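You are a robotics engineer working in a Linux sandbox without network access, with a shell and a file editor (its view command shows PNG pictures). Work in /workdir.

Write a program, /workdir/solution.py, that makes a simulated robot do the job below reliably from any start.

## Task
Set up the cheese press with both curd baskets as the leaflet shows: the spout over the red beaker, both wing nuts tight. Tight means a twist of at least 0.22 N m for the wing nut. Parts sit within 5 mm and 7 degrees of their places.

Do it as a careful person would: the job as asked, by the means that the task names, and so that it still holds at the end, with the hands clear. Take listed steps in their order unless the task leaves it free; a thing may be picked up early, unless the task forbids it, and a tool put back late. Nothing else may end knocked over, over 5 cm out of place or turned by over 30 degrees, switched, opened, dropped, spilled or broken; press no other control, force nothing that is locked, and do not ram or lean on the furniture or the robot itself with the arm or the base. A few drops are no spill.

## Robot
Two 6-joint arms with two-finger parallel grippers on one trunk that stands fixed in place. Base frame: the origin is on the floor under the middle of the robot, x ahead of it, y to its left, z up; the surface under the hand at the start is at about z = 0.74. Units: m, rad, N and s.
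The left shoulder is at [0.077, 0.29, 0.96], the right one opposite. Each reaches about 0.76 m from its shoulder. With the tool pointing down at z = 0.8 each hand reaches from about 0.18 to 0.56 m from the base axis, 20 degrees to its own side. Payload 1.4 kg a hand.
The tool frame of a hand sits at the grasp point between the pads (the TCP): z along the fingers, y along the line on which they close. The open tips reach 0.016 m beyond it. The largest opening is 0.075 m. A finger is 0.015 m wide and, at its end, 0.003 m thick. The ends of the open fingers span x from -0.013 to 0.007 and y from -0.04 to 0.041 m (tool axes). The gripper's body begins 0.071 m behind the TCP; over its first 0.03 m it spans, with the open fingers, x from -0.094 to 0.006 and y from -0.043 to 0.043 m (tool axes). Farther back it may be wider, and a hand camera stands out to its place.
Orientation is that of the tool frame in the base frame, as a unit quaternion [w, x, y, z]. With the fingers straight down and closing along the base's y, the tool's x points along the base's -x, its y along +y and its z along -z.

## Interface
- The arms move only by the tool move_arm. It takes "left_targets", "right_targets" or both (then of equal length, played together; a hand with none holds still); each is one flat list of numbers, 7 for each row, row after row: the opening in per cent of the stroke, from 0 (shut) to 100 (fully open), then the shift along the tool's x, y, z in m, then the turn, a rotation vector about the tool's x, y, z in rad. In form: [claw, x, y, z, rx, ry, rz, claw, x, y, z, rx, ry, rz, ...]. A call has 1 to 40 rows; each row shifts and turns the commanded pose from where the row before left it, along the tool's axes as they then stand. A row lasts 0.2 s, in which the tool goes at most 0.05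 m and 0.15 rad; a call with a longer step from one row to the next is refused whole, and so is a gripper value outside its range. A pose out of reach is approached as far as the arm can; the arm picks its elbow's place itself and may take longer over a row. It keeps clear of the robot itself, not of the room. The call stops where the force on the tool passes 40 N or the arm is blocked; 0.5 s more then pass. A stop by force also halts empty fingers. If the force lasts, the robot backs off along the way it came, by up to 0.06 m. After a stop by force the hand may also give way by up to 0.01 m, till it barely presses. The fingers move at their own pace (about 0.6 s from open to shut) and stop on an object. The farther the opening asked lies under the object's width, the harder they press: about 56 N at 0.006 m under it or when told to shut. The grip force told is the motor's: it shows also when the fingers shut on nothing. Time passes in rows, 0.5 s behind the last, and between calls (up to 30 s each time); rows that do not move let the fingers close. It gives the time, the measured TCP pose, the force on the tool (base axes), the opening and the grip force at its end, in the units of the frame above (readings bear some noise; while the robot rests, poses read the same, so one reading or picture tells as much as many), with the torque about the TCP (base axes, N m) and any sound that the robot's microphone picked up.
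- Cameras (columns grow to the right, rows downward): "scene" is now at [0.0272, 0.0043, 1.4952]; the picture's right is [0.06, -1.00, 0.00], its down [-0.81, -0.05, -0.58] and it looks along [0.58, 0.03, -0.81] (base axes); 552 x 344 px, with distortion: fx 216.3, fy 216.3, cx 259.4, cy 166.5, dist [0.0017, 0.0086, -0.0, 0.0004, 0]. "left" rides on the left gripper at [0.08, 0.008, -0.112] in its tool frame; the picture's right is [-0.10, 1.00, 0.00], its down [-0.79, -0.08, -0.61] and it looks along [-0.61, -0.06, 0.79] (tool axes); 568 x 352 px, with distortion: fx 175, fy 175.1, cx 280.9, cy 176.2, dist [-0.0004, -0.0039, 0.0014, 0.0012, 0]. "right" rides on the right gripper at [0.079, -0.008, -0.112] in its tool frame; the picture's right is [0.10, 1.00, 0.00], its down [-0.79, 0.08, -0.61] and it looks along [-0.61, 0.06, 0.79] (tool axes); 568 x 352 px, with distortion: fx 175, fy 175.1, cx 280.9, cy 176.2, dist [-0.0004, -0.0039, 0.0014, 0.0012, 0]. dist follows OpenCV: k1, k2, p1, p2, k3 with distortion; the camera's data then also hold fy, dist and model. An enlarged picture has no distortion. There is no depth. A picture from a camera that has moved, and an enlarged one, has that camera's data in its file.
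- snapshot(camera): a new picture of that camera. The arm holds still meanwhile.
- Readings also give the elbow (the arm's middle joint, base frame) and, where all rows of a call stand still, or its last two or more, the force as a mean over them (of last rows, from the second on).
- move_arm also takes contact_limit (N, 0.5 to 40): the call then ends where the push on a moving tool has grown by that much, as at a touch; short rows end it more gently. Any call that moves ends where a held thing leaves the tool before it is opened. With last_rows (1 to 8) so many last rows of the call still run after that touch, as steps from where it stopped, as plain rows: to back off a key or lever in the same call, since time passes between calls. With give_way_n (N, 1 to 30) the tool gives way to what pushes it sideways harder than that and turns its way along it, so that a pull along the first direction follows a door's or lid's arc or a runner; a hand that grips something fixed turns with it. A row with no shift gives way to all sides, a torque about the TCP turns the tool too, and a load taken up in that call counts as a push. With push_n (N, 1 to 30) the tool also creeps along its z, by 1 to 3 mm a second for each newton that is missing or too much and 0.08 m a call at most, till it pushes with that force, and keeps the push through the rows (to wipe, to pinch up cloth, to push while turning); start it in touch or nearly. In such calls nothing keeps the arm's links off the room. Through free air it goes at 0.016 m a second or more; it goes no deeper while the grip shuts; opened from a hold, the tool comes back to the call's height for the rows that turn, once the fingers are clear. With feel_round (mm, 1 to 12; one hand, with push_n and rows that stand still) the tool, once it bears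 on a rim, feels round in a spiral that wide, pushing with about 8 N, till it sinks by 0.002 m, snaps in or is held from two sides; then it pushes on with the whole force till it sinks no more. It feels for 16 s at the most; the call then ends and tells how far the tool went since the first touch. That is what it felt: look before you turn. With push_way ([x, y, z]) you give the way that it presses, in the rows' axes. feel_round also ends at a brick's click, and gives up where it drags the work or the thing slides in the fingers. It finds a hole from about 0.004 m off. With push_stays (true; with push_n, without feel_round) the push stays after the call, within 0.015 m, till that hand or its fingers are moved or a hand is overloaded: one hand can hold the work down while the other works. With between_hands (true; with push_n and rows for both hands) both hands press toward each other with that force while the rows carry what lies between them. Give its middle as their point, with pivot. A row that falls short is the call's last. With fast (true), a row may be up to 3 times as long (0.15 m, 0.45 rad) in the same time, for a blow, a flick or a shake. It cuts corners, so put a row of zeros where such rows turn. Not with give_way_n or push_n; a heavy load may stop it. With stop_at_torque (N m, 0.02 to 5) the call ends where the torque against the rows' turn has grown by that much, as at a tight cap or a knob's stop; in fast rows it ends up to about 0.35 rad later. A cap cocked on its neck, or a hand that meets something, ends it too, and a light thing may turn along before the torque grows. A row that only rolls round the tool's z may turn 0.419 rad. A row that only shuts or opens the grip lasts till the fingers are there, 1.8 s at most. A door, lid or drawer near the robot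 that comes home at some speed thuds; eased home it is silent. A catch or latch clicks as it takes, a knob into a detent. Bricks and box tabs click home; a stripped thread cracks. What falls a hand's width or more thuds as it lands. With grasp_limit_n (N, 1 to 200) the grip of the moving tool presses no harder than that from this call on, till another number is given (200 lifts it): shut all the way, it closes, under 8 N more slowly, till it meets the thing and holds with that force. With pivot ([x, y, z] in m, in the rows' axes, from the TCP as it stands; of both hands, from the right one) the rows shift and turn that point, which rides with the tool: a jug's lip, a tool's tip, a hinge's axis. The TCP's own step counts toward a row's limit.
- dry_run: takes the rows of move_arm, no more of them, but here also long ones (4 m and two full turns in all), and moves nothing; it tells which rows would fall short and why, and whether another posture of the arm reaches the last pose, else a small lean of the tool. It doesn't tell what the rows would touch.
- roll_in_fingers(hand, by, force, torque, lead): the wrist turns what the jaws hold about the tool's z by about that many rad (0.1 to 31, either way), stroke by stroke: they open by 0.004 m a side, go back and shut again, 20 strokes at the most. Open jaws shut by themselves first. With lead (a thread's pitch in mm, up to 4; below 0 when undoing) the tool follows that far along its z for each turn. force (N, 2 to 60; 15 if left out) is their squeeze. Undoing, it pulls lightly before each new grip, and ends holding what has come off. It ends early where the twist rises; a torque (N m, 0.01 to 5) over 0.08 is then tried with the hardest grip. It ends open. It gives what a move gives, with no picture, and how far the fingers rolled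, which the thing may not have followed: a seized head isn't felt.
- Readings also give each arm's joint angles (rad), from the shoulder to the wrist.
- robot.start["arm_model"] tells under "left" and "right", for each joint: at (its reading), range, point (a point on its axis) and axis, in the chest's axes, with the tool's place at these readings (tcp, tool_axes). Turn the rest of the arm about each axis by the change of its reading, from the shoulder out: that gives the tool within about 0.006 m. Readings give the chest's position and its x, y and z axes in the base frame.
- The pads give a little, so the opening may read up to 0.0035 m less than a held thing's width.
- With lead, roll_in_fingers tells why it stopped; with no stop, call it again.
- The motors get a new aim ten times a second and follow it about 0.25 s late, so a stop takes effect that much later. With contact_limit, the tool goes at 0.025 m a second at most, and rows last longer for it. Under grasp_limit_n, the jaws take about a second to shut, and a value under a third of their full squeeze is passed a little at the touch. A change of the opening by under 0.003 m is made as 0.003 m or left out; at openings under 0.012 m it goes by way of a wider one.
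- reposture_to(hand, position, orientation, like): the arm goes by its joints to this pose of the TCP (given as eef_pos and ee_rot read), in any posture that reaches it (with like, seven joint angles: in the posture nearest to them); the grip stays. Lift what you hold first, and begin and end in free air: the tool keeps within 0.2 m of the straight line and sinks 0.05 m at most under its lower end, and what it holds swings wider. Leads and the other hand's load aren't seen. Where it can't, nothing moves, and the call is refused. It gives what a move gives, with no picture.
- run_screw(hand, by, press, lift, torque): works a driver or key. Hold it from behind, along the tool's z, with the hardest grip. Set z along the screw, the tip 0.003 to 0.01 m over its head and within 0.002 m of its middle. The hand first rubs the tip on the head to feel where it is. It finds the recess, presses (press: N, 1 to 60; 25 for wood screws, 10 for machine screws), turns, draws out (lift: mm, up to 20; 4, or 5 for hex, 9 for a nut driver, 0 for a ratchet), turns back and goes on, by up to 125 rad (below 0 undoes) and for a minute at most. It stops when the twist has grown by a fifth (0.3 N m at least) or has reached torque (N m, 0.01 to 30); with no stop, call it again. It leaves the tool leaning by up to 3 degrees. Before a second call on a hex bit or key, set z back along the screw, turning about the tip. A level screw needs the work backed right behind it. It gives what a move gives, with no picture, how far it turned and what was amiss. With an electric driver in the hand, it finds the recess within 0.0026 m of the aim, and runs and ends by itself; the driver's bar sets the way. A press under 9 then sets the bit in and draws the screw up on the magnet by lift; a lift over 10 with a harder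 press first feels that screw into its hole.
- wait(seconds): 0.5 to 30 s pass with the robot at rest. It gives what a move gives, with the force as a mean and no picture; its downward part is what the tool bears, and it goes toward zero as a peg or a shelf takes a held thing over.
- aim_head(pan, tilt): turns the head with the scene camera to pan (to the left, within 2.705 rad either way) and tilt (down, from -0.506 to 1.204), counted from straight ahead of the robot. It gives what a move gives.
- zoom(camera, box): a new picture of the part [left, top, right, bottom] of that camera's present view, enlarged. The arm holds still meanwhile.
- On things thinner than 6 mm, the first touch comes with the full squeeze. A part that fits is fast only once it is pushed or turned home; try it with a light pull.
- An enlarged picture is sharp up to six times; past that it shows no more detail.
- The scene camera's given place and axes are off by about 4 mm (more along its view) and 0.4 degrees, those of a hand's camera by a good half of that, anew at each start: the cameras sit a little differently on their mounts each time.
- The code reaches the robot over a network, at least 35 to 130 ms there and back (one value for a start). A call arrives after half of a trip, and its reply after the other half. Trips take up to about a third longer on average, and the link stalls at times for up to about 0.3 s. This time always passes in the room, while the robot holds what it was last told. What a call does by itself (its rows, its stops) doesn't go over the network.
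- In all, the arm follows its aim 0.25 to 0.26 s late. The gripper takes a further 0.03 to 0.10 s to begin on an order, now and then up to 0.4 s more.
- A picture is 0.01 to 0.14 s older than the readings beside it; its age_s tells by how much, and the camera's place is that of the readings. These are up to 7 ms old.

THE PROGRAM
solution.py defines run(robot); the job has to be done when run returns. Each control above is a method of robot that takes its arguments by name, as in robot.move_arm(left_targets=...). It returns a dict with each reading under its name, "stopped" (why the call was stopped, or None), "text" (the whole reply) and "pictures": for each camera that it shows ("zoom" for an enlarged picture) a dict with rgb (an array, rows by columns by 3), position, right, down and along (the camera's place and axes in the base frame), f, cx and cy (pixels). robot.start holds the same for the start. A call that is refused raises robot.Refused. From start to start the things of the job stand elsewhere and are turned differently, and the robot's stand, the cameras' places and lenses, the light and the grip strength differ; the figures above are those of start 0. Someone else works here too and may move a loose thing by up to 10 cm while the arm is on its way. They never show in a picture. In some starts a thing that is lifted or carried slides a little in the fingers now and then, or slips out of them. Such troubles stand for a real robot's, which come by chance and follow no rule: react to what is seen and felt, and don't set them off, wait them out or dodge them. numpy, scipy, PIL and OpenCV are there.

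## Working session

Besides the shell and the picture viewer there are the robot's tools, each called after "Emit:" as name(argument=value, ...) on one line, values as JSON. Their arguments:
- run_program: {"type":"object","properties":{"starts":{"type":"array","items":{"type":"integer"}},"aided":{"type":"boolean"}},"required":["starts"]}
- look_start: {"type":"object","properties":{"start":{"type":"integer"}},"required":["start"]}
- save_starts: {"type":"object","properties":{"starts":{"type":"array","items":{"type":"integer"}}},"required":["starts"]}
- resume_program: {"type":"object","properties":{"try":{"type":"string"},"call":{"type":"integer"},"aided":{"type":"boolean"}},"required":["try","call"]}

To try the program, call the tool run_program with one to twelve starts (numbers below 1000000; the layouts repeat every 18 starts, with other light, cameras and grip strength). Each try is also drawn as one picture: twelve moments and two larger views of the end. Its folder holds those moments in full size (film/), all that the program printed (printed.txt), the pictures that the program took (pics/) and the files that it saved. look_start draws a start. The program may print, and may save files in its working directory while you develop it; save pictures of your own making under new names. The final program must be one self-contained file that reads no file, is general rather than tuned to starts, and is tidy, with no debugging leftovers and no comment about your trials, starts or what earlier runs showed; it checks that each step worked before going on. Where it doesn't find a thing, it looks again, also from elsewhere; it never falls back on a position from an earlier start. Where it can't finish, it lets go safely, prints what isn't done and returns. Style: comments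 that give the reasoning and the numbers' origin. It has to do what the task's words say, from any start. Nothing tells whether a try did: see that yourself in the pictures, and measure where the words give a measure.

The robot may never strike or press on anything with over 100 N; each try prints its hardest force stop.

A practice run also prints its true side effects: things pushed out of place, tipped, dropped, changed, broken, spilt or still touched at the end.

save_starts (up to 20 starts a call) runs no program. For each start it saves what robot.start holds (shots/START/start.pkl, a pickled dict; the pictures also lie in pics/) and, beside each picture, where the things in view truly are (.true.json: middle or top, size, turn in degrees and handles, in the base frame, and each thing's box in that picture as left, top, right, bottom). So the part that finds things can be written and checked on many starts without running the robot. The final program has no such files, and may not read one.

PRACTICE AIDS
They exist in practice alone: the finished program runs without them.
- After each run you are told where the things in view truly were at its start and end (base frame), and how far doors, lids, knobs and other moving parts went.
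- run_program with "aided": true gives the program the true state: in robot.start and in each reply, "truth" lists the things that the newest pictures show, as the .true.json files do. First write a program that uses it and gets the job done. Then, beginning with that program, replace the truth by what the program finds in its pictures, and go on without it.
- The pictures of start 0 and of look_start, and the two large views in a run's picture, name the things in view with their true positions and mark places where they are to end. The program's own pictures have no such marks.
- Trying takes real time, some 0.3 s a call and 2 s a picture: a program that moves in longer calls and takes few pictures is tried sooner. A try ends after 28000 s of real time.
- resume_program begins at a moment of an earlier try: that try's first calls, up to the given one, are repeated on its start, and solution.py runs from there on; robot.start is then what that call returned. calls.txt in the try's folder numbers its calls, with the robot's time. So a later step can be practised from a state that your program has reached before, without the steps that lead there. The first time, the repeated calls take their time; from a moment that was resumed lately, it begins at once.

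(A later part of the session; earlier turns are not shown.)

Emit:
run_program(starts=[96,97,98,99,100,101,102,103,104,105,106,107], aided=true)

```text
start 96: the program ran to its end; ended at 1428 s after 1298 calls; force stops 0; side effects: curd nut on the floor; picture: runs/046_start96/film.png
truly, at the start (base frame, m): press base middle [0.502, 0.063, 0.851], turned -96.0 degrees; whey beaker middle [0.349, 0.096, 0.756], turned -36.0 degrees; spouted tray middle [0.362, -0.14, 0.749], turned -96.0 degrees; drip plate middle [0.56, -0.153, 0.752], turned -62.0 degrees; curd basket middle [0.34, 0.27, 0.766], turned -73.0 degrees; wooden follower middle [0.429, 0.508, 0.756], turned -114.0 degrees; curd basket middle [0.5, 0.255, 0.766], turned -90.0 degrees; wooden follower middle [0.579, 0.402, 0.756], turned 132.0 degrees; press bar middle [0.394, -0.347, 0.749], turned 8.0 degrees; steel washer middle [0.47, -0.268, 0.757], turned -90.0 degrees; steel washer middle [0.517, -0.268, 0.757], turned -90.0 degrees; wing nut middle [0.553, -0.328, 0.748], turned 17.0 degrees; wing nut middle [0.273, 0.056, 0.748], turned -99.0 degrees; parts board middle [0.445, -0.268, 0.748], turned -90.0 degrees
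truly, at the end (base frame, m): press base middle [0.502, 0.063, 0.851], turned -96.0 degrees; whey beaker middle [0.349, 0.096, 0.756], turned -36.0 degrees; spouted tray middle [0.362, -0.14, 0.749], turned -96.0 degrees; drip plate middle [0.56, -0.153, 0.752], turned -62.0 degrees; curd basket middle [0.34, 0.27, 0.766], turned -73.0 degrees; wooden follower middle [0.429, 0.508, 0.756], turned -114.0 degrees; curd basket middle [0.5, 0.255, 0.766], turned -90.0 degrees; wooden follower middle [0.579, 0.402, 0.756], turned 132.0 degrees; press bar middle [0.394, -0.347, 0.749], turned 8.0 degrees; steel washer middle [0.47, -0.268, 0.757], turned -90.0 degrees; steel washer middle [0.482, -0.087, 0.741], turned -101.0 degrees; wing nut middle [0.158, -0.036, 0.054], turned 75.0 degrees; wing nut middle [0.276, -0.135, 0.008], turned -25.0 degrees
Trouble: test.
Trouble: test.
Trouble: test.
Trouble: test.
Trouble: test.
Trouble: test.
Trouble: test.
Trouble: test.

start 97: the program ran to its end; ended at 1272 s after 971 calls; force stops 0; side effects: curd piston was dropped, not set down; curd basket was dropped, not set down; curd plate was dropped, not set down; curd piston was dropped, not set down; picture: runs/046_start97/film.png
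truly, at the start (base frame, m): press base middle [0.526, 0.05, 0.851], turned -90.0 degrees; whey beaker middle [0.341, 0.142, 0.756], turned 155.0 degrees; spouted tray middle [0.42, -0.15, 0.749], turned -86.0 degrees; drip plate middle [0.647, -0.155, 0.752], turned 85.0 degrees; curd basket middle [0.385, 0.316, 0.766], turned 2.0 degrees; wooden follower middle [0.382, 0.474, 0.756], turned -30.0 degrees; curd basket middle [0.596, 0.243, 0.766], turned -159.0 degrees; wooden follower middle [0.622, 0.407, 0.756], turned 83.0 degrees; press bar middle [0.493, -0.438, 0.749], turned -62.0 degrees; steel washer middle [0.468, -0.254, 0.757], turned -89.0 degrees; steel washer middle [0.515, -0.253, 0.757], turned -89.0 degrees; wing nut middle [0.545, -0.126, 0.748], turned 120.0 degrees; wing nut middle [0.352, -0.35, 0.748], turned 38.0 degrees; parts board middle [0.443, -0.255, 0.748], turned -89.0 degrees
truly, at the end (base frame, m): press base middle [0.526, 0.05, 0.851], turned -90.0 degrees; whey beaker middle [0.341, 0.146, 0.762], turned 91.0 degrees; spouted tray middle [0.494, 0.025, 0.814], turned -68.0 degrees; drip plate middle [0.558, -0.19, 0.754], turned -75.0 degrees; curd basket middle [0.371, 0.075, 0.766], turned -113.0 degrees; wooden follower middle [0.482, 0.378, 0.756], turned -65.0 degrees; curd basket middle [0.488, 0.194, 0.78], turned -137.0 degrees; wooden follower middle [0.435, 0.042, 0.786], turned 82.0 degrees; press bar middle [0.493, -0.438, 0.749], turned -62.0 degrees; steel washer middle [0.468, -0.258, 0.757], turned -90.0 degrees; steel washer middle [0.515, -0.257, 0.757], turned -91.0 degrees; wing nut middle [0.556, -0.164, 0.748], turned 137.0 degrees; wing nut middle [0.352, -0.35, 0.748], turned 38.0 degrees
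Trouble: test.
Trouble: test.
Trouble: neither arm can bring the bar to its place.
Trouble: test.
Trouble: test.
Trouble: test.
Trouble: test.
Trouble: test.

start 98: the program ran to its end; ended at 1352 s after 1172 calls; force stops 0; side effects: curd nut on the floor; curd nut on the floor; picture: runs/046_start98/film.png
truly, at the start (base frame, m): press base middle [0.446, 0.204, 0.851], turned -79.0 degrees; whey beaker middle [0.279, 0.246, 0.756], turned 130.0 degrees; spouted tray middle [0.407, 0.002, 0.749], turned -85.0 degrees; drip plate middle [0.334, -0.265, 0.752], turned -83.0 degrees; curd basket middle [0.336, 0.471, 0.766], turned 155.0 degrees; wooden follower middle [0.32, 0.655, 0.756], turned -40.0 degrees; curd basket middle [0.52, 0.421, 0.766], turned 3.0 degrees; wooden follower middle [0.617, 0.556, 0.756], turned -119.0 degrees; press bar middle [0.506, -0.235, 0.749], turned -103.0 degrees; steel washer middle [0.336, -0.113, 0.757], turned -96.0 degrees; steel washer middle [0.383, -0.117, 0.757], turned -96.0 degrees; wing nut middle [0.274, -0.116, 0.756], turned -51.0 degrees; wing nut middle [0.283, 0.035, 0.748], turned -9.0 degrees; parts board middle [0.311, -0.11, 0.748], turned -96.0 degrees
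truly, at the end (base frame, m): press base middle [0.446, 0.204, 0.851], turned -79.0 degrees; whey beaker middle [0.279, 0.246, 0.756], turned 130.0 degrees; spouted tray middle [0.409, -0.001, 0.749], turned -87.0 degrees; drip plate middle [0.334, -0.265, 0.752], turned -83.0 degrees; curd basket middle [0.336, 0.471, 0.766], turned 155.0 degrees; wooden follower middle [0.32, 0.655, 0.756], turned -40.0 degrees; curd basket middle [0.52, 0.421, 0.766], turned 3.0 degrees; wooden follower middle [0.617, 0.556, 0.756], turned -119.0 degrees; press bar middle [0.506, -0.235, 0.749], turned -103.0 degrees; steel washer middle [0.285, -0.038, 0.741], turned -41.0 degrees; steel washer middle [0.241, -0.08, 0.748], turned 165.0 degrees; wing nut middle [0.173, 0.184, 0.011], turned -138.0 degrees; wing nut middle [0.239, 0.002, 0.008], turned -69.0 degrees
Trouble: test.
Trouble: test.
Trouble: test.
Trouble: test.
Trouble: the left arm was stopped in row 21 (left hand): the held thing left the tool; the commanded pose is now the measured one.
Trouble: test.
Trouble: test.
Trouble: neither arm can bring the washer to its place.
Trouble: neither arm can bring the washer to its place.
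Trouble: neither arm can bring the washer to its place.
Trouble: neither arm can bring the washer to its place.
Trouble: neither arm can bring the washer to its place.
Trouble: neither arm can bring the washer to its place.
Trouble: test.
Trouble: test.

start 99: the program ran to its end; ended at 1215 s after 1076 calls; force stops 0; side effects: curd basket on the floor; picture: runs/046_start99/film.png
truly, at the start (base frame, m): press base middle [0.38, 0.067, 0.851], turned -10.0 degrees; whey beaker middle [0.317, 0.27, 0.756], turned 166.0 degrees; spouted tray middle [0.233, -0.132, 0.749], turned -97.0 degrees; drip plate middle [0.456, -0.124, 0.752], turned -81.0 degrees; curd basket middle [0.21, 0.293, 0.766], turned -175.0 degrees; wooden follower middle [0.278, 0.448, 0.756], turned 136.0 degrees; curd basket middle [0.455, 0.264, 0.766], turned 109.0 degrees; wooden follower middle [0.526, 0.427, 0.756], turned -2.0 degrees; press bar middle [0.339, -0.338, 0.749], turned -173.0 degrees; steel washer middle [0.356, -0.24, 0.757], turned -88.0 degrees; steel washer middle [0.403, -0.238, 0.757], turned -88.0 degrees; wing nut middle [0.239, -0.408, 0.748], turned 170.0 degrees; wing nut middle [0.547, -0.229, 0.748], turned 145.0 degrees; parts board middle [0.331, -0.24, 0.748], turned -88.0 degrees
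truly, at the end (base frame, m): press base middle [0.38, 0.067, 0.851], turned -10.0 degrees; whey beaker middle [0.378, 0.27, 0.762], turned 116.0 degrees; spouted tray middle [0.434, -0.049, 0.769], turned -125.0 degrees; drip plate middle [0.335, -0.069, 0.758], turned -79.0 degrees; curd basket middle [0.981, 0.915, 0.048], turned 110.0 degrees; wooden follower middle [0.398, 0.205, 0.756], turned -14.0 degrees; curd basket middle [0.399, 0.473, 0.788], turned 108.0 degrees; wooden follower middle [0.529, 0.151, 0.757], turned 90.0 degrees; press bar middle [0.312, -0.155, 0.749], turned -3.0 degrees; steel washer middle [0.356, -0.24, 0.757], turned -88.0 degrees; steel washer middle [0.403, -0.238, 0.757], turned -88.0 degrees; wing nut middle [0.239, -0.408, 0.748], turned 170.0 degrees; wing nut middle [0.547, -0.229, 0.748], turned 145.0 degrees
Trouble: the follower is not where it was.
Trouble: test.
Trouble: test.
Trouble: test.
Trouble: test.
Trouble: test.
Trouble: test.
Trouble: test.
Trouble: neither hand gets a view.
Trouble: test.

start 100: the program crashed; ended at 1511 s after 1305 calls; force stops 0; side effects: curd nut is still touched; picture: runs/046_start100/film.png
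truly, at the start (base frame, m): press base middle [0.331, 0.072, 0.851], turned -88.0 degrees; whey beaker middle [0.506, 0.132, 0.756], turned -121.0 degrees; spouted tray middle [0.229, -0.134, 0.749], turned -105.0 degrees; drip plate middle [0.536, -0.047, 0.752], turned -83.0 degrees; curd basket middle [0.253, 0.281, 0.766], turned 4.0 degrees; wooden follower middle [0.288, 0.457, 0.756], turned -136.0 degrees; curd basket middle [0.47, 0.31, 0.766], turned 65.0 degrees; wooden follower middle [0.526, 0.464, 0.756], turned 173.0 degrees; press bar middle [0.404, -0.439, 0.749], turned 138.0 degrees; steel washer middle [0.452, -0.165, 0.757], turned -84.0 degrees; steel washer middle [0.498, -0.16, 0.757], turned -84.0 degrees; wing nut middle [0.18, 0.112, 0.748], turned 65.0 degrees; wing nut middle [0.431, -0.292, 0.748], turned 162.0 degrees; parts board middle [0.427, -0.167, 0.748], turned -84.0 degrees
truly, at the end (base frame, m): 
Trouble: test.
Trouble: test.
Trouble: test.
Trouble: test.
Trouble: neither arm can bring the wing nut to its place.
Trouble: test.
Trouble: test.
Trouble: the fingers missed the washer.
Trouble: test.
Traceback (most recent call last):
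  File "solution.py", line 4, in run
    go(robot,large if which(robot)%2 else small)
    ~~^^^^^^^^^^^^^^^^^^^^^^^^^^^^^^^^^^^^^^^^^^
  File "/workdir/dev/x_drop.py", line 77, in go
    job=Job(begin(robot));job.unfold();job.insist(job.get_ready);mode(job)
                                                                 ~~~~^^^^^
  File "/workdir/dev/x_drop.py", line 73, in small
    test(job,th,drop)
    ~~~~^^^^^^^^^^^^^
  File "/workdir/dev/x_drop.py", line 31, in test
    job.insist(step);say('RESULT',th.model.name,'SKIPPED' if state['n']<0 else 'OK','troubles',G['troubles'],truth_of(job,th)[:1])
    ~~~~~~~~~~^^^^^^
  File "/workdir/src/s9_job.py", line 537, in insist
    return step(*arguments)
  File "/workdir/dev/x_drop.py", line 21, in step
    if not drop(): state['n']=-1;return
           ~~~~^^
  File "/workdir/dev/x_drop.py", line 71, in drop
    if costs.min()==np.inf: job.put_away(arm);return False
                            ~~~~~~~~~~~~^^^^^
  File "/workdir/dev/hooks.py", line 119, in g
    try: return f(self,*a,**k)
                ~^^^^^^^^^^^^^
  File "/workdir/src/s9_job.py", line 445, in put_away
    for grasp in [way.roll @ inverse(thing.local)] * seen + [way.tool]:
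                 ~~~~~~~~~~~~~~~~~~~~~~~~~~~~~~~~~~^~~~~~
TypeError: can't multiply sequence by non-int of type 'numpy.bool'

start 101: the program ran to its end; ended at 985 s after 983 calls; force stops 0; side effects: curd bar was dropped, not set down; curd tray was dropped, not set down; curd basket was dropped, not set down; curd plate was dropped, not set down; curd piston was dropped, not set down; curd piston was dropped, not set down; picture: runs/046_start101/film.png
truly, at the start (base frame, m): press base middle [0.426, 0.15, 0.851], turned -90.0 degrees; whey beaker middle [0.264, 0.215, 0.756], turned -106.0 degrees; spouted tray middle [0.305, -0.049, 0.749], turned -91.0 degrees; drip plate middle [0.499, -0.065, 0.752], turned -90.0 degrees; curd basket middle [0.41, 0.363, 0.766], turned -81.0 degrees; wooden follower middle [0.352, 0.537, 0.756], turned 167.0 degrees; curd basket middle [0.563, 0.355, 0.766], turned -1.0 degrees; wooden follower middle [0.49, 0.56, 0.756], turned -41.0 degrees; press bar middle [0.447, -0.3, 0.749], turned -178.0 degrees; steel washer middle [0.531, -0.205, 0.757], turned -81.0 degrees; steel washer middle [0.578, -0.197, 0.757], turned -81.0 degrees; wing nut middle [0.32, -0.204, 0.748], turned -130.0 degrees; wing nut middle [0.591, 0.114, 0.748], turned 38.0 degrees; parts board middle [0.506, -0.209, 0.748], turned -81.0 degrees
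truly, at the end (base frame, m): press base middle [0.426, 0.15, 0.851], turned -90.0 degrees; whey beaker middle [0.279, 0.263, 0.756], turned -179.0 degrees; spouted tray middle [0.338, 0.133, 0.778], turned -75.0 degrees; drip plate middle [0.472, -0.094, 0.752], turned -86.0 degrees; curd basket middle [0.235, 0.102, 0.766], turned -12.0 degrees; wooden follower middle [0.371, 0.492, 0.756], turned 89.0 degrees; curd basket middle [0.489, 0.16, 0.83], turned -31.0 degrees; wooden follower middle [0.515, 0.426, 0.756], turned -53.0 degrees; press bar middle [0.459, -0.28, 0.749], turned -171.0 degrees; steel washer middle [0.531, -0.205, 0.757], turned -81.0 degrees; steel washer middle [0.577, -0.197, 0.757], turned -81.0 degrees; wing nut middle [0.32, -0.204, 0.748], turned -130.0 degrees; wing nut middle [0.591, 0.114, 0.748], turned 38.0 degrees; leaflet middle [0.788, 0.065, 0.873], turned -86.0 degrees
Trouble: test.
Trouble: the left arm was stopped in row 4 (left hand): the held thing left the tool; the commanded pose is now the measured one.
Trouble: test.
Trouble: test.
Trouble: test.
Trouble: test.
Trouble: the beaker is not where it was.
Trouble: the beaker is not where it was.
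Trouble: test.
Trouble: neither hand gets a view.
Trouble: neither arm can bring the tray to its place.
Trouble: neither hand gets a view.
Trouble: test.
Trouble: test.

start 102: the program crashed; ended at 524 s after 459 calls; force stops 0; side effects: curd nut is still touched; picture: runs/046_start102/film.png
truly, at the start (base frame, m): press base middle [0.469, 0.103, 0.851], turned -9.0 degrees; whey beaker middle [0.266, 0.124, 0.756], turned 55.0 degrees; spouted tray middle [0.323, -0.116, 0.749], turned -92.0 degrees; drip plate middle [0.541, -0.119, 0.752], turned -90.0 degrees; curd basket middle [0.355, 0.326, 0.766], turned 96.0 degrees; wooden follower middle [0.291, 0.499, 0.756], turned -62.0 degrees; curd basket middle [0.483, 0.357, 0.766], turned -107.0 degrees; wooden follower middle [0.46, 0.566, 0.756], turned 50.0 degrees; press bar middle [0.425, -0.275, 0.749], turned -1.0 degrees; steel washer middle [0.42, -0.218, 0.757], turned -90.0 degrees; steel washer middle [0.467, -0.218, 0.757], turned -90.0 degrees; wing nut middle [0.481, -0.404, 0.748], turned -131.0 degrees; wing nut middle [0.288, -0.351, 0.748], turned 44.0 degrees; parts board middle [0.395, -0.218, 0.748], turned -90.0 degrees
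truly, at the end (base frame, m): press base middle [0.469, 0.103, 0.851], turned -9.0 degrees; whey beaker middle [0.266, 0.124, 0.756], turned 55.0 degrees; spouted tray middle [0.323, -0.116, 0.749], turned -92.0 degrees; drip plate middle [0.541, -0.119, 0.752], turned -90.0 degrees; curd basket middle [0.355, 0.326, 0.766], turned 96.0 degrees; wooden follower middle [0.291, 0.499, 0.756], turned -62.0 degrees; curd basket middle [0.483, 0.357, 0.766], turned -107.0 degrees; wooden follower middle [0.46, 0.566, 0.756], turned 50.0 degrees; press bar middle [0.425, -0.275, 0.749], turned -1.0 degrees; steel washer middle [0.42, -0.218, 0.757], turned -90.0 degrees; steel washer middle [0.467, -0.218, 0.757], turned -90.0 degrees; wing nut middle [0.446, -0.333, 0.751], turned 137.0 degrees; wing nut middle [0.329, -0.009, 0.786], turned -67.0 degrees; parts board middle [0.395, -0.218, 0.748], turned -90.0 degrees
Trouble: the wing nut is not where it was.
Trouble: test.
Trouble: the fingers met something on their way round the wing nut.
Trouble: test.
Trouble: the left arm was stopped in row 1 (left hand): the held thing left the tool; the commanded pose is now the measured one.
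Traceback (most recent call last):
  File "solution.py", line 4, in run
    go(robot,large if which(robot)%2 else small)
    ~~^^^^^^^^^^^^^^^^^^^^^^^^^^^^^^^^^^^^^^^^^^
  File "/workdir/dev/x_drop.py", line 77, in go
    job=Job(begin(robot));job.unfold();job.insist(job.get_ready);mode(job)
                                                                 ~~~~^^^^^
  File "/workdir/dev/x_drop.py", line 73, in small
    test(job,th,drop)
    ~~~~^^^^^^^^^^^^^
  File "/workdir/dev/x_drop.py", line 31, in test
    job.insist(step);say('RESULT',th.model.name,'SKIPPED' if state['n']<0 else 'OK','troubles',G['troubles'],truth_of(job,th)[:1])
    ~~~~~~~~~~^^^^^^
  File "/workdir/src/s9_job.py", line 536, in insist
    self.recover()
    ~~~~~~~~~~~~^^
  File "/workdir/dev/hooks.py", line 174, in recover
    return _recover(s)
  File "/workdir/dev/hooks.py", line 119, in g
    try: return f(self,*a,**k)
                ~^^^^^^^^^^^^^
  File "/workdir/src/s9_job.py", line 475, in recover
    self.clear_hands()
    ~~~~~~~~~~~~~~~~^^
  File "/workdir/dev/hooks.py", line 119, in g
    try: return f(self,*a,**k)
                ~^^^^^^^^^^^^^
  File "/workdir/src/s9_job.py", line 468, in clear_hands
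    self.put_away(arm)
    ~~~~~~~~~~~~~^^^^^
  File "/workdir/dev/hooks.py", line 119, in g
    try: return f(self,*a,**k)
                ~^^^^^^^^^^^^^
  File "/workdir/src/s9_job.py", line 445, in put_away
    for grasp in [way.roll @ inverse(thing.local)] * seen + [way.tool]:
                 ~~~~~~~~~~~~~~~~~~~~~~~~~~~~~~~~~~^~~~~~
TypeError: can't multiply sequence by non-int of type 'numpy.bool'

start 103: the program ran to its end; ended at 933 s after 948 calls; force stops 0; side effects: none; picture: runs/046_start103/film.png
truly, at the start (base frame, m): press base middle [0.535, 0.074, 0.851], turned 0.0 degrees; whey beaker middle [0.336, -0.101, 0.756], turned 20.0 degrees; spouted tray middle [0.455, -0.156, 0.749], turned 102.0 degrees; drip plate middle [0.682, -0.137, 0.752], turned 129.0 degrees; curd basket middle [0.412, 0.261, 0.766], turned 156.0 degrees; wooden follower middle [0.42, 0.398, 0.756], turned 160.0 degrees; curd basket middle [0.683, 0.291, 0.766], turned -97.0 degrees; wooden follower middle [0.664, 0.454, 0.756], turned 7.0 degrees; press bar middle [0.447, -0.475, 0.749], turned 176.0 degrees; steel washer middle [0.502, -0.269, 0.757], turned -91.0 degrees; steel washer middle [0.549, -0.27, 0.757], turned -91.0 degrees; wing nut middle [0.68, -0.313, 0.748], turned 103.0 degrees; wing nut middle [0.333, -0.276, 0.748], turned -112.0 degrees; parts board middle [0.477, -0.269, 0.748], turned -91.0 degrees
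truly, at the end (base frame, m): press base middle [0.535, 0.074, 0.851], turned 0.0 degrees; whey beaker middle [0.35, -0.123, 0.756], turned -60.0 degrees; spouted tray middle [0.515, -0.143, 0.76], turned 55.0 degrees; drip plate middle [0.557, -0.068, 0.759], turned 169.0 degrees; curd basket middle [0.445, 0.293, 0.766], turned 175.0 degrees; wooden follower middle [0.557, 0.324, 0.756], turned 97.0 degrees; curd basket middle [0.679, 0.283, 0.766], turned -113.0 degrees; wooden follower middle [0.643, 0.419, 0.756], turned 9.0 degrees; press bar middle [0.455, -0.416, 0.749], turned -152.0 degrees; steel washer middle [0.502, -0.269, 0.757], turned -91.0 degrees; steel washer middle [0.549, -0.27, 0.757], turned -91.0 degrees; wing nut middle [0.68, -0.313, 0.748], turned 103.0 degrees; wing nut middle [0.333, -0.276, 0.748], turned -112.0 degrees; leaflet middle [0.878, 0.037, 0.873], turned -89.0 degrees
Trouble: test.
Trouble: test.
Trouble: test.
Trouble: test.
Trouble: test.
Trouble: test.
Trouble: test.
Trouble: test.

start 104: the program ran to its end; ended at 1362 s after 1209 calls; force stops 0; side effects: none; picture: runs/046_start104/film.png
truly, at the start (base frame, m): press base middle [0.379, 0.195, 0.851], turned -90.0 degrees; whey beaker middle [0.233, 0.275, 0.756], turned -50.0 degrees; spouted tray middle [0.263, -0.004, 0.749], turned -92.0 degrees; drip plate middle [0.502, -0.013, 0.752], turned -98.0 degrees; curd basket middle [0.251, 0.436, 0.766], turned 164.0 degrees; wooden follower middle [0.257, 0.568, 0.756], turned -156.0 degrees; curd basket middle [0.482, 0.416, 0.766], turned 30.0 degrees; wooden follower middle [0.391, 0.59, 0.756], turned 10.0 degrees; press bar middle [0.477, -0.271, 0.749], turned 121.0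 degrees; steel washer middle [0.309, -0.118, 0.757], turned -94.0 degrees; steel washer middle [0.356, -0.121, 0.757], turned -94.0 degrees; wing nut middle [0.201, -0.188, 0.748], turned -79.0 degrees; wing nut middle [0.231, 0.131, 0.748], turned -7.0 degrees; parts board middle [0.284, -0.116, 0.748], turned -94.0 degrees
truly, at the end (base frame, m): press base middle [0.379, 0.195, 0.851], turned -90.0 degrees; whey beaker middle [0.233, 0.275, 0.756], turned -50.0 degrees; spouted tray middle [0.265, -0.001, 0.749], turned -90.0 degrees; drip plate middle [0.502, -0.013, 0.752], turned -98.0 degrees; curd basket middle [0.251, 0.436, 0.766], turned 164.0 degrees; wooden follower middle [0.257, 0.568, 0.756], turned -156.0 degrees; curd basket middle [0.482, 0.416, 0.766], turned 30.0 degrees; wooden follower middle [0.391, 0.59, 0.756], turned 10.0 degrees; press bar middle [0.477, -0.271, 0.749], turned 121.0 degrees; steel washer middle [0.3, -0.187, 0.741], turned 149.0 degrees; steel washer middle [0.226, -0.092, 0.746], turned -88.0 degrees; wing nut middle [0.222, 0.093, 0.751], turned -25.0 degrees; wing nut middle [0.363, 0.385, 0.751], turned 154.0 degrees; parts board middle [0.282, -0.122, 0.748], turned -91.0 degrees
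Trouble: test.
Trouble: the right arm was stopped in row 1 (right hand): the held thing left the tool; the commanded pose is now the measured one.
Trouble: test.
Trouble: test.
Trouble: the fingers missed the washer.
Trouble: neither arm can bring the washer to its place.
Trouble: neither arm can bring the washer to its place.
Trouble: neither arm can bring the washer to its place.
Trouble: neither arm can bring the washer to its place.
Trouble: neither arm can bring the washer to its place.
Trouble: test.
Trouble: test.
Trouble: test.
Trouble: test.
Trouble: test.

start 105: the program crashed; ended at 891 s after 846 calls; force stops 0; side effects: curd bar is still touched; curd plate was dropped, not set down; curd basket was dropped, not set down; curd tray was dropped, not set down; curd piston was dropped, not set down; picture: runs/046_start105/film.png
truly, at the start (base frame, m): press base middle [0.465, 0.16, 0.851], turned -88.0 degrees; whey beaker middle [0.286, 0.47, 0.756], turned -174.0 degrees; spouted tray middle [0.347, -0.062, 0.749], turned -100.0 degrees; drip plate middle [0.625, -0.056, 0.752], turned -98.0 degrees; curd basket middle [0.386, 0.359, 0.766], turned -100.0 degrees; wooden follower middle [0.29, 0.579, 0.756], turned 70.0 degrees; curd basket middle [0.511, 0.386, 0.766], turned -177.0 degrees; wooden follower middle [0.5, 0.589, 0.756], turned -18.0 degrees; press bar middle [0.537, -0.318, 0.749], turned -104.0 degrees; steel washer middle [0.364, -0.176, 0.757], turned -81.0 degrees; steel washer middle [0.411, -0.169, 0.757], turned -81.0 degrees; wing nut middle [0.47, -0.046, 0.748], turned 108.0 degrees; wing nut middle [0.279, 0.069, 0.748], turned -25.0 degrees; parts board middle [0.34, -0.18, 0.748], turned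 -81.0 degrees; leaflet middle [0.695, 0.281, 0.873], turned -86.0 degrees
truly, at the end (base frame, m): press base middle [0.465, 0.16, 0.851], turned -88.0 degrees; whey beaker middle [0.388, 0.249, 0.807], turned 59.0 degrees; spouted tray middle [0.345, 0.01, 0.761], turned -58.0 degrees; drip plate middle [0.575, 0.007, 0.758], turned -94.0 degrees; curd basket middle [0.385, 0.234, 0.789], turned 151.0 degrees; wooden follower middle [0.359, 0.474, 0.756], turned 27.0 degrees; curd basket middle [0.511, 0.386, 0.766], turned -177.0 degrees; wooden follower middle [0.5, 0.589, 0.756], turned -18.0 degrees; press bar middle [0.425, -0.217, 0.811], turned -152.0 degrees; steel washer middle [0.364, -0.176, 0.757], turned -81.0 degrees; steel washer middle [0.411, -0.169, 0.757], turned -81.0 degrees; wing nut middle [0.47, -0.046, 0.748], turned 108.0 degrees; wing nut middle [0.279, 0.069, 0.748], turned -25.0 degrees; parts board middle [0.34, -0.18, 0.748], turned -81.0 degrees
Trouble: test.
Trouble: test.
Trouble: neither hand gets a view.
Trouble: neither hand gets a view.
Trouble: test.
Trouble: test.
Trouble: test.
Trouble: the bar is not where it was.
Trouble: test.
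Trouble: the bar has slid too far in the fingers.
Traceback (most recent call last):
  File "solution.py", line 4, in run
    go(robot,large if which(robot)%2 else small)
    ~~^^^^^^^^^^^^^^^^^^^^^^^^^^^^^^^^^^^^^^^^^^
  File "/workdir/dev/x_drop.py", line 77, in go
    job=Job(begin(robot));job.unfold();job.insist(job.get_ready);mode(job)
                                                                 ~~~~^^^^^
  File "/workdir/dev/x_drop.py", line 50, in large
    test(job,th,drop)
    ~~~~^^^^^^^^^^^^^
  File "/workdir/dev/x_drop.py", line 31, in test
    job.insist(step);say('RESULT',th.model.name,'SKIPPED' if state['n']<0 else 'OK','troubles',G['troubles'],truth_of(job,th)[:1])
    ~~~~~~~~~~^^^^^^
  File "/workdir/src/s9_job.py", line 536, in insist
    self.recover()
    ~~~~~~~~~~~~^^
  File "/workdir/dev/hooks.py", line 174, in recover
    return _recover(s)
  File "/workdir/dev/hooks.py", line 119, in g
    try: return f(self,*a,**k)
                ~^^^^^^^^^^^^^
  File "/workdir/src/s9_job.py", line 475, in recover
    self.clear_hands()
    ~~~~~~~~~~~~~~~~^^
  File "/workdir/dev/hooks.py", line 119, in g
    try: return f(self,*a,**k)
                ~^^^^^^^^^^^^^
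  File "/workdir/src/s9_job.py", line 468, in clear_hands
    self.put_away(arm)
    ~~~~~~~~~~~~~^^^^^
  File "/workdir/dev/hooks.py", line 119, in g
    try: return f(self,*a,**k)
                ~^^^^^^^^^^^^^
  File "/workdir/src/s9_job.py", line 445, in put_away
    for grasp in [way.roll @ inverse(thing.local)] * seen + [way.tool]:
                 ~~~~~~~~~~~~~~~~~~~~~~~~~~~~~~~~~~^~~~~~
TypeError: can't multiply sequence by non-int of type 'numpy.bool'

start 106: the program crashed; ended at 274 s after 236 calls; force stops 0; side effects: curd nut is still touched; picture: runs/046_start106/film.png
truly, at the start (base frame, m): press base middle [0.495, 0.032, 0.851], turned 4.0 degrees; whey beaker middle [0.286, 0.049, 0.756], turned -23.0 degrees; spouted tray middle [0.303, -0.157, 0.749], turned -84.0 degrees; drip plate middle [0.459, -0.155, 0.752], turned -177.0 degrees; curd basket middle [0.304, 0.227, 0.766], turned -7.0 degrees; wooden follower middle [0.359, 0.384, 0.756], turned -135.0 degrees; curd basket middle [0.426, 0.245, 0.766], turned -92.0 degrees; wooden follower middle [0.565, 0.255, 0.756], turned 6.0 degrees; press bar middle [0.382, -0.427, 0.749], turned 23.0 degrees; steel washer middle [0.425, -0.289, 0.757], turned -71.0 degrees; steel washer middle [0.469, -0.273, 0.757], turned -71.0 degrees; wing nut middle [0.609, -0.236, 0.748], turned 96.0 degrees; wing nut middle [0.259, -0.319, 0.748], turned 27.0 degrees; parts board middle [0.401, -0.297, 0.748], turned -71.0 degrees
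truly, at the end (base frame, m): press base middle [0.495, 0.032, 0.851], turned 4.0 degrees; whey beaker middle [0.286, 0.049, 0.756], turned -23.0 degrees; spouted tray middle [0.303, -0.157, 0.749], turned -84.0 degrees; drip plate middle [0.459, -0.155, 0.752], turned -177.0 degrees; curd basket middle [0.304, 0.227, 0.766], turned -7.0 degrees; wooden follower middle [0.359, 0.384, 0.756], turned -135.0 degrees; curd basket middle [0.426, 0.245, 0.766], turned -92.0 degrees; wooden follower middle [0.565, 0.255, 0.756], turned 6.0 degrees; press bar middle [0.382, -0.427, 0.749], turned 23.0 degrees; steel washer middle [0.425, -0.289, 0.757], turned -71.0 degrees; steel washer middle [0.469, -0.273, 0.757], turned -71.0 degrees; wing nut middle [0.361, -0.249, 0.789], turned -43.0 degrees; wing nut middle [0.259, -0.319, 0.748], turned 27.0 degrees; parts board middle [0.401, -0.297, 0.748], turned -71.0 degrees
Trouble: test.
Trouble: the right arm was stopped in row 1 (right hand): the held thing left the tool; the commanded pose is now the measured one.
Traceback (most recent call last):
  File "solution.py", line 4, in run
    go(robot,large if which(robot)%2 else small)
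    ~~^^^^^^^^^^^^^^^^^^^^^^^^^^^^^^^^^^^^^^^^^^
  File "/workdir/dev/x_drop.py", line 77, in go
    job=Job(begin(robot));job.unfold();job.insist(job.get_ready);mode(job)
                                                                 ~~~~^^^^^
  File "/workdir/dev/x_drop.py", line 73, in small
    test(job,th,drop)
    ~~~~^^^^^^^^^^^^^
  File "/workdir/dev/x_drop.py", line 31, in test
    job.insist(step);say('RESULT',th.model.name,'SKIPPED' if state['n']<0 else 'OK','troubles',G['troubles'],truth_of(job,th)[:1])
    ~~~~~~~~~~^^^^^^
  File "/workdir/src/s9_job.py", line 536, in insist
    self.recover()
    ~~~~~~~~~~~~^^
  File "/workdir/dev/hooks.py", line 174, in recover
    return _recover(s)
  File "/workdir/dev/hooks.py", line 119, in g
    try: return f(self,*a,**k)
                ~^^^^^^^^^^^^^
  File "/workdir/src/s9_job.py", line 475, in recover
    self.clear_hands()
    ~~~~~~~~~~~~~~~~^^
  File "/workdir/dev/hooks.py", line 119, in g
    try: return f(self,*a,**k)
                ~^^^^^^^^^^^^^
  File "/workdir/src/s9_job.py", line 468, in clear_hands
    self.put_away(arm)
    ~~~~~~~~~~~~~^^^^^
  File "/workdir/dev/hooks.py", line 119, in g
    try: return f(self,*a,**k)
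                ~^^^^^^^^^^^^^
  File "/workdir/src/s9_job.py", line 445, in put_away
    for grasp in [way.roll @ inverse(thing.local)] * seen + [way.tool]:
                 ~~~~~~~~~~~~~~~~~~~~~~~~~~~~~~~~~~^~~~~~
TypeError: can't multiply sequence by non-int of type 'numpy.bool'

start 107: the program crashed; ended at 795 s after 753 calls; force stops 0; side effects: curd basket was dropped, not set down; curd basket was dropped, not set down; curd piston was dropped, not set down; curd plate was dropped, not set down; picture: runs/046_start107/film.png
truly, at the start (base frame, m): press base middle [0.372, 0.165, 0.851], turned -91.0 degrees; whey beaker middle [0.212, 0.256, 0.756], turned 18.0 degrees; spouted tray middle [0.281, -0.057, 0.749], turned -76.0 degrees; drip plate middle [0.492, -0.051, 0.752], turned -100.0 degrees; curd basket middle [0.264, 0.377, 0.766], turned -151.0 degrees; wooden follower middle [0.278, 0.543, 0.756], turned -35.0 degrees; curd basket middle [0.418, 0.379, 0.766], turned -79.0 degrees; wooden follower middle [0.467, 0.573, 0.756], turned 8.0 degrees; press bar middle [0.373, -0.363, 0.749], turned 133.0 degrees; steel washer middle [0.37, -0.168, 0.757], turned -90.0 degrees; steel washer middle [0.417, -0.168, 0.757], turned -90.0 degrees; wing nut middle [0.192, -0.22, 0.748], turned 149.0 degrees; wing nut middle [0.33, -0.22, 0.748], turned 13.0 degrees; parts board middle [0.345, -0.168, 0.748], turned -90.0 degrees; leaflet middle [0.73, 0.116, 0.873], turned -83.0 degrees
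truly, at the end (base frame, m): press base middle [0.372, 0.165, 0.851], turned -91.0 degrees; whey beaker middle [0.238, 0.09, 0.762], turned -64.0 degrees; spouted tray middle [0.281, -0.057, 0.749], turned -76.0 degrees; drip plate middle [0.445, -0.041, 0.752], turned 156.0 degrees; curd basket middle [0.27, 0.39, 0.766], turned 170.0 degrees; wooden follower middle [0.277, 0.526, 0.756], turned 172.0 degrees; curd basket middle [0.426, 0.458, 0.766], turned 102.0 degrees; wooden follower middle [0.397, 0.164, 0.814], turned -158.0 degrees; press bar middle [0.437, -0.236, 0.749], turned -150.0 degrees; steel washer middle [0.37, -0.169, 0.757], turned -91.0 degrees; steel washer middle [0.417, -0.17, 0.757], turned -91.0 degrees; wing nut middle [0.192, -0.22, 0.748], turned 149.0 degrees; wing nut middle [0.33, -0.22, 0.748], turned 13.0 degrees; leaflet middle [0.73, 0.116, 0.873], turned -83.0 degrees
Trouble: test.
Trouble: test.
Trouble: test.
Trouble: test.
Trouble: the fingers missed the follower.
Trouble: the fingers missed the follower.
Trouble: the fingers missed the follower.
Trouble: test.
Trouble: test.
Trouble: the left arm cannot reach that far.
Traceback (most recent call last):
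  File "solution.py", line 4, in run
    go(robot,large if which(robot)%2 else small)
    ~~^^^^^^^^^^^^^^^^^^^^^^^^^^^^^^^^^^^^^^^^^^
  File "/workdir/dev/x_drop.py", line 77, in go
    job=Job(begin(robot));job.unfold();job.insist(job.get_ready);mode(job)
                                                                 ~~~~^^^^^
  File "/workdir/dev/x_drop.py", line 50, in large
    test(job,th,drop)
    ~~~~^^^^^^^^^^^^^
  File "/workdir/dev/x_drop.py", line 31, in test
    job.insist(step);say('RESULT',th.model.name,'SKIPPED' if state['n']<0 else 'OK','troubles',G['troubles'],truth_of(job,th)[:1])
    ~~~~~~~~~~^^^^^^
  File "/workdir/src/s9_job.py", line 536, in insist
    self.recover()
    ~~~~~~~~~~~~^^
  File "/workdir/dev/hooks.py", line 174, in recover
    return _recover(s)
  File "/workdir/dev/hooks.py", line 119, in g
    try: return f(self,*a,**k)
                ~^^^^^^^^^^^^^
  File "/workdir/src/s9_job.py", line 475, in recover
    self.clear_hands()
    ~~~~~~~~~~~~~~~~^^
  File "/workdir/dev/hooks.py", line 119, in g
    try: return f(self,*a,**k)
                ~^^^^^^^^^^^^^
  File "/workdir/src/s9_job.py", line 468, in clear_hands
    self.put_away(arm)
    ~~~~~~~~~~~~~^^^^^
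  File "/workdir/dev/hooks.py", line 119, in g
    try: return f(self,*a,**k)
                ~^^^^^^^^^^^^^
  File "/workdir/src/s9_job.py", line 445, in put_away
    for grasp in [way.roll @ inverse(thing.local)] * seen + [way.tool]:
                 ~~~~~~~~~~~~~~~~~~~~~~~~~~~~~~~~~~^~~~~~
TypeError: can't multiply sequence by non-int of type 'numpy.bool'
```

```bash
cd /workdir && cat > tools/xd.py <<'E'
import glob,re,sys
for f in sorted(glob.glob(f'runs/{sys.argv[1]}_start*/log.txt'),key=lambda f:(int(f.split('start')[1].split('/')[0])%2,f)):
    s=f.split('start')[1].split('/')[0];cur=''
    for l in open(f):
        n=l[1:5].strip();t=re.sub(r'^\[.*?\] ','',l.strip())
        if t.startswith('PLACE'): cur+=t[6:]+' '
        if t.startswith('DROPPED'): cur+=f'@{n} z{float(t.split()[-1].strip("]")) if t.split()[-1]!="]" else float(t.split()[-2]):.2f} '
        if t.startswith('LANDED'): cur+='land '+re.sub(r'[\[\]\(\),]','',t[t.index('['):])+' '
        if t.startswith('>> trace'): cur+='T'
        if t.startswith('>> peek'): cur+='P'
        if t.startswith('>> move') and 'AWAY' in t: cur+='R '
        if t.startswith('RESULT'):
            r=re.sub(r'[\[\]\(\),]','',t[7:]).replace('troubles','tr').replace('too many','>').replace('wing ','').replace('drip ','')
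            ok=' OK ' in r
            print(s,' '.join(r.split()[:4]) if ok else r[:75],'|',cur);cur=''
E
python tools/xd.py 046
```

```text
100 nut OK tr 1 | PPboard @172 z0.78 land 0.402 -0.209 0.748 90 79.0 est tilt 90 
100 nut FAIL > visits  | plinth @334 z0.80 P
100 washer OK tr 1 | board @460 z0.79 land  est tilt 0 R 
100 nut OK tr 2 | R slab @646 z0.80 Pland  est tilt 180 P
100 nut OK tr 1 | board @839 z0.78 land  est tilt 119 
100 washer FAIL > visits  | board @1002 z0.79 Pland  est tilt 140 R P
100 nut OK tr 1 | peg @1219 z0.80 land  est tilt 0 
102 nut OK tr 3 | board @144 z0.79 land 0.37 -0.173 0.747 118 -156.0 est tilt 117 R 
104 nut OK tr 2 | board @102 z0.80 land 0.256 -0.144 0.748 90 -123.0 est tilt 90 R 
104 nut OK tr 1 | plinth @368 z0.80 land 0.305 0.063 0.748 90 169.0 est tilt 90 
104 washer FAIL > tr 0.265 -0.085 0.747 34 -78.0 0.355 -0.119 0.757 0 -96.0 | board @494 z0.79 land 0.256 -0.082 0.747 30 -96.0 est tilt 0 R 
104 nut OK tr 1 | slab @712 z0.77 land 0.2 -0.181 0.751 0 -90.0 est tilt 0 
104 nut OK tr 1 | board @802 z0.78 land 0.273 -0.069 0.748 90 0.0 est tilt 91 
104 washer OK tr 1 | board @929 z0.79 land 0.259 -0.08 0.741 0 -79.0 est tilt 0 
104 nut OK tr 1 | peg @1022 z0.80 land 0.344 0.139 0.774 0 -61.0 est tilt 0 
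104 nut OK tr 1 | slab @1106 z0.77 Pland 0.174 0.078 0.751 0 -90.0 est tilt 1 
96 nut OK tr 1 | board @125 z0.80 land 0.375 -0.285 0.756 90 31.0 est tilt 91 
96 nut OK tr 1 | plinth @265 z0.81 land 0.464 -0.079 0.748 90 -171.0 est tilt 90 
96 washer OK tr 1 | board @409 z0.79 land 0.393 -0.243 0.747 32 -4.0 est tilt 0 R 
96 nut FAIL > visits 0.474 -0.203 0.751 0 155.0 0.276 -0.135 0.008 90 -25.0 | slab @547 z0.78 P
96 nut OK tr 1 | board @687 z0.78 land 0.342 -0.315 0.748 90 161.0 est tilt 91 R 
96 washer OK tr 1 | board @870 z0.79 Pland 0.38 -0.242 0.747 29 45.0 est tilt 151 R 
96 nut OK tr 1 | peg @1084 z0.79 land 0.446 0.006 0.774 0 150.0 est tilt 0 
96 nut FAIL > visits 0.158 -0.036 0.054 90 75.0 0.276 -0.135 0.008 90 -25.0 | slab @1178 z0.78 P
98 nut OK tr 1 | board @111 z0.78 land 0.274 -0.084 0.75 83 -1.0 est tilt 85 R 
98 nut OK tr 1 | plinth @277 z0.79 land 0.416 0.066 0.748 90 4.0 est tilt 91 
98 washer OK tr 1 | board @454 z0.79 land 0.28 -0.087 0.749 0 -75.0 est tilt 0 
98 nut FAIL > visits 0.287 0.009 0.751 0 -23.0 0.173 0.184 0.011 0 -138.0 | slab @539 z0.78 P
98 nut OK tr 2 | board @694 z0.78 land 0.29 -0.056 0.748 90 -155.0 est tilt 90 
98 washer FAIL > tr 0.241 -0.08 0.748 35 165.0 0.285 -0.038 0.741 0 -41.0 | board @820 z0.79 land 0.241 -0.08 0.748 35 165.0 est tilt 0 
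98 nut OK tr 1 | peg @980 z0.80 land 0.413 0.12 0.774 0 -90.0 est tilt 0 
98 nut FAIL > visits 0.239 0.002 0.008 90 -69.0 0.173 0.184 0.011 0 -138.0 | slab @1065 z0.77 P
101 follower OK tr 2 | @98 z0.96 land 0.415 0.465 0.756 0 92.0 est tilt 0 
101 bar OK tr 1 | @225 z0.87 land 0.538 -0.142 0.754 5 -147.0 est tilt 1 
101 plate OK tr 1 | @312 z0.94 land 0.487 -0.056 0.752 0 -92.0 est tilt 0 
101 basket OK tr 1 | @400 z1.01 land 0.208 0.01 0.766 0 29.0 est tilt 0 
101 beaker OK tr 3 | @481 z0.82 land  est tilt 5 TP
101 tray FAIL > visits 0.338 0.133 0.778 28 -75.0 | @640 z1.01 TTland 0.338 0.133 0.778 28 -75.0 est tilt 19 TT
101 basket FAIL > visits 0.235 0.102 0.766 0 -12.0 0.489 0.16 0.83 8 -31.0 | @797 z0.88 TP
101 follower OK tr 1 | @918 z0.99 land 0.503 0.352 0.756 0 -69.0 est tilt 0 
103 plate FAIL > visits 0.556 -0.067 0.758 13 169.0 | @130 z0.95 TP
103 follower OK tr 1 | @298 z0.83 land 0.472 0.354 0.756 0 164.0 est tilt 0 
103 beaker OK tr 1 | @382 z0.81 land 0.35 -0.073 0.756 0 8.0 est tilt 0 
103 basket OK tr 1 | @463 z0.88 land 0.645 0.238 0.766 0 -117.0 est tilt 0 
103 tray FAIL > visits 0.515 -0.143 0.76 13 55.0 | @565 z0.88 TP
103 basket OK tr 1 | @697 z0.87 land 0.482 0.22 0.766 0 156.0 est tilt 0 
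103 bar OK tr 1 | @790 z0.81 land 0.496 -0.467 0.749 0 179.0 est tilt 0 
103 follower OK tr 1 | @884 z0.83 land 0.66 0.39 0.756 0 5.0 est tilt 0 
105 beaker FAIL > visits 0.363 0.358 0.79 90 94.0 | @123 z0.91 TP
105 plate FAIL > visits 0.575 0.007 0.758 13 -94.0 | @246 z0.95 TTTP
105 basket FAIL > visits 0.511 0.386 0.766 0 -177.0 0.385 0.234 0.789 0 151.0 | @443 z0.96 TP
105 tray FAIL > visits 0.345 0.01 0.761 15 -58.0 | @566 z0.93 TP
105 follower OK tr 1 | @689 z0.95 land 0.418 0.397 0.756 0 44.0 est tilt 0 
107 basket OK tr 1 | P@120 z0.92 land 0.287 0.346 0.766 0 178.0 est tilt 0 
107 basket OK tr 1 | @201 z0.92 land 0.428 0.373 0.766 0 128.0 est tilt 0 
107 plate OK tr 1 | @287 z0.99 Tland 0.412 0.151 0.812 3 -77.0 est tilt 3 
107 follower FAIL > visits 0.277 0.526 0.756 180 172.0 0.467 0.573 0.756 0 8.0 | @381 z0.88 Tland 0.281 0.529 0.756 180 173.0 est tilt 7 TTT
107 beaker FAIL > visits 0.238 0.09 0.762 90 -64.0 | @573 z0.87 TP
107 bar OK tr 1 | @667 z0.89 land 0.527 -0.128 0.749 0 175.0 est tilt 0 
97 plate FAIL > visits 0.558 -0.19 0.754 178 -75.0 | @100 z1.03 P
97 basket FAIL > visits 0.372 0.075 0.766 0 -112.0 0.596 0.243 0.766 0 -159.0 | @202 z0.88 P
97 bar FAIL > visits 0.493 -0.438 0.749 0 -62.0 | P
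97 follower FAIL > visits 0.482 0.378 0.756 0 -65.0 0.622 0.407 0.756 0 83.0 | @397 z0.89 P
97 beaker FAIL > visits 0.341 0.146 0.762 90 91.0 | @513 z0.84 P
97 follower FAIL > visits 0.482 0.378 0.756 0 -65.0 0.437 0.045 0.785 176 82.0 | @637 z0.99 P
97 tray FAIL > visits 0.493 0.026 0.814 8 -67.0 | @754 z0.86 TP
97 basket FAIL > visits 0.371 0.075 0.766 0 -113.0 0.488 0.194 0.78 18 -137.0 | @854 z1.09 P
99 follower FAIL > visits 0.395 0.196 0.768 18 11.0 0.526 0.427 0.756 0 -2.0 | P@185 z0.90 TP
99 follower FAIL > visits 0.395 0.196 0.768 18 11.0 0.477 0.198 0.784 61 -2.0 | @300 z0.90 TP
99 beaker FAIL > visits 0.378 0.27 0.762 90 116.0 | @412 z0.82 TP
99 tray FAIL > visits 0.37 0.047 0.818 10 -24.0 | @517 z0.94 TP
99 plate FAIL > visits 0.335 -0.068 0.758 13 -78.0 | @656 z0.95 TP
99 bar OK tr 1 | @773 z1.03 land 0.405 -0.144 0.749 180 9.0 est tilt 0 
99 basket FAIL > visits 0.21 0.293 0.766 0 -175.0 0.399 0.473 0.788 90 108.0 | @850 z0.87 TTP
99 basket FAIL > visits 0.399 0.473 0.788 90 108.0 0.981 0.915 0.048 90 110.0 | @981 z0.90 TP
```

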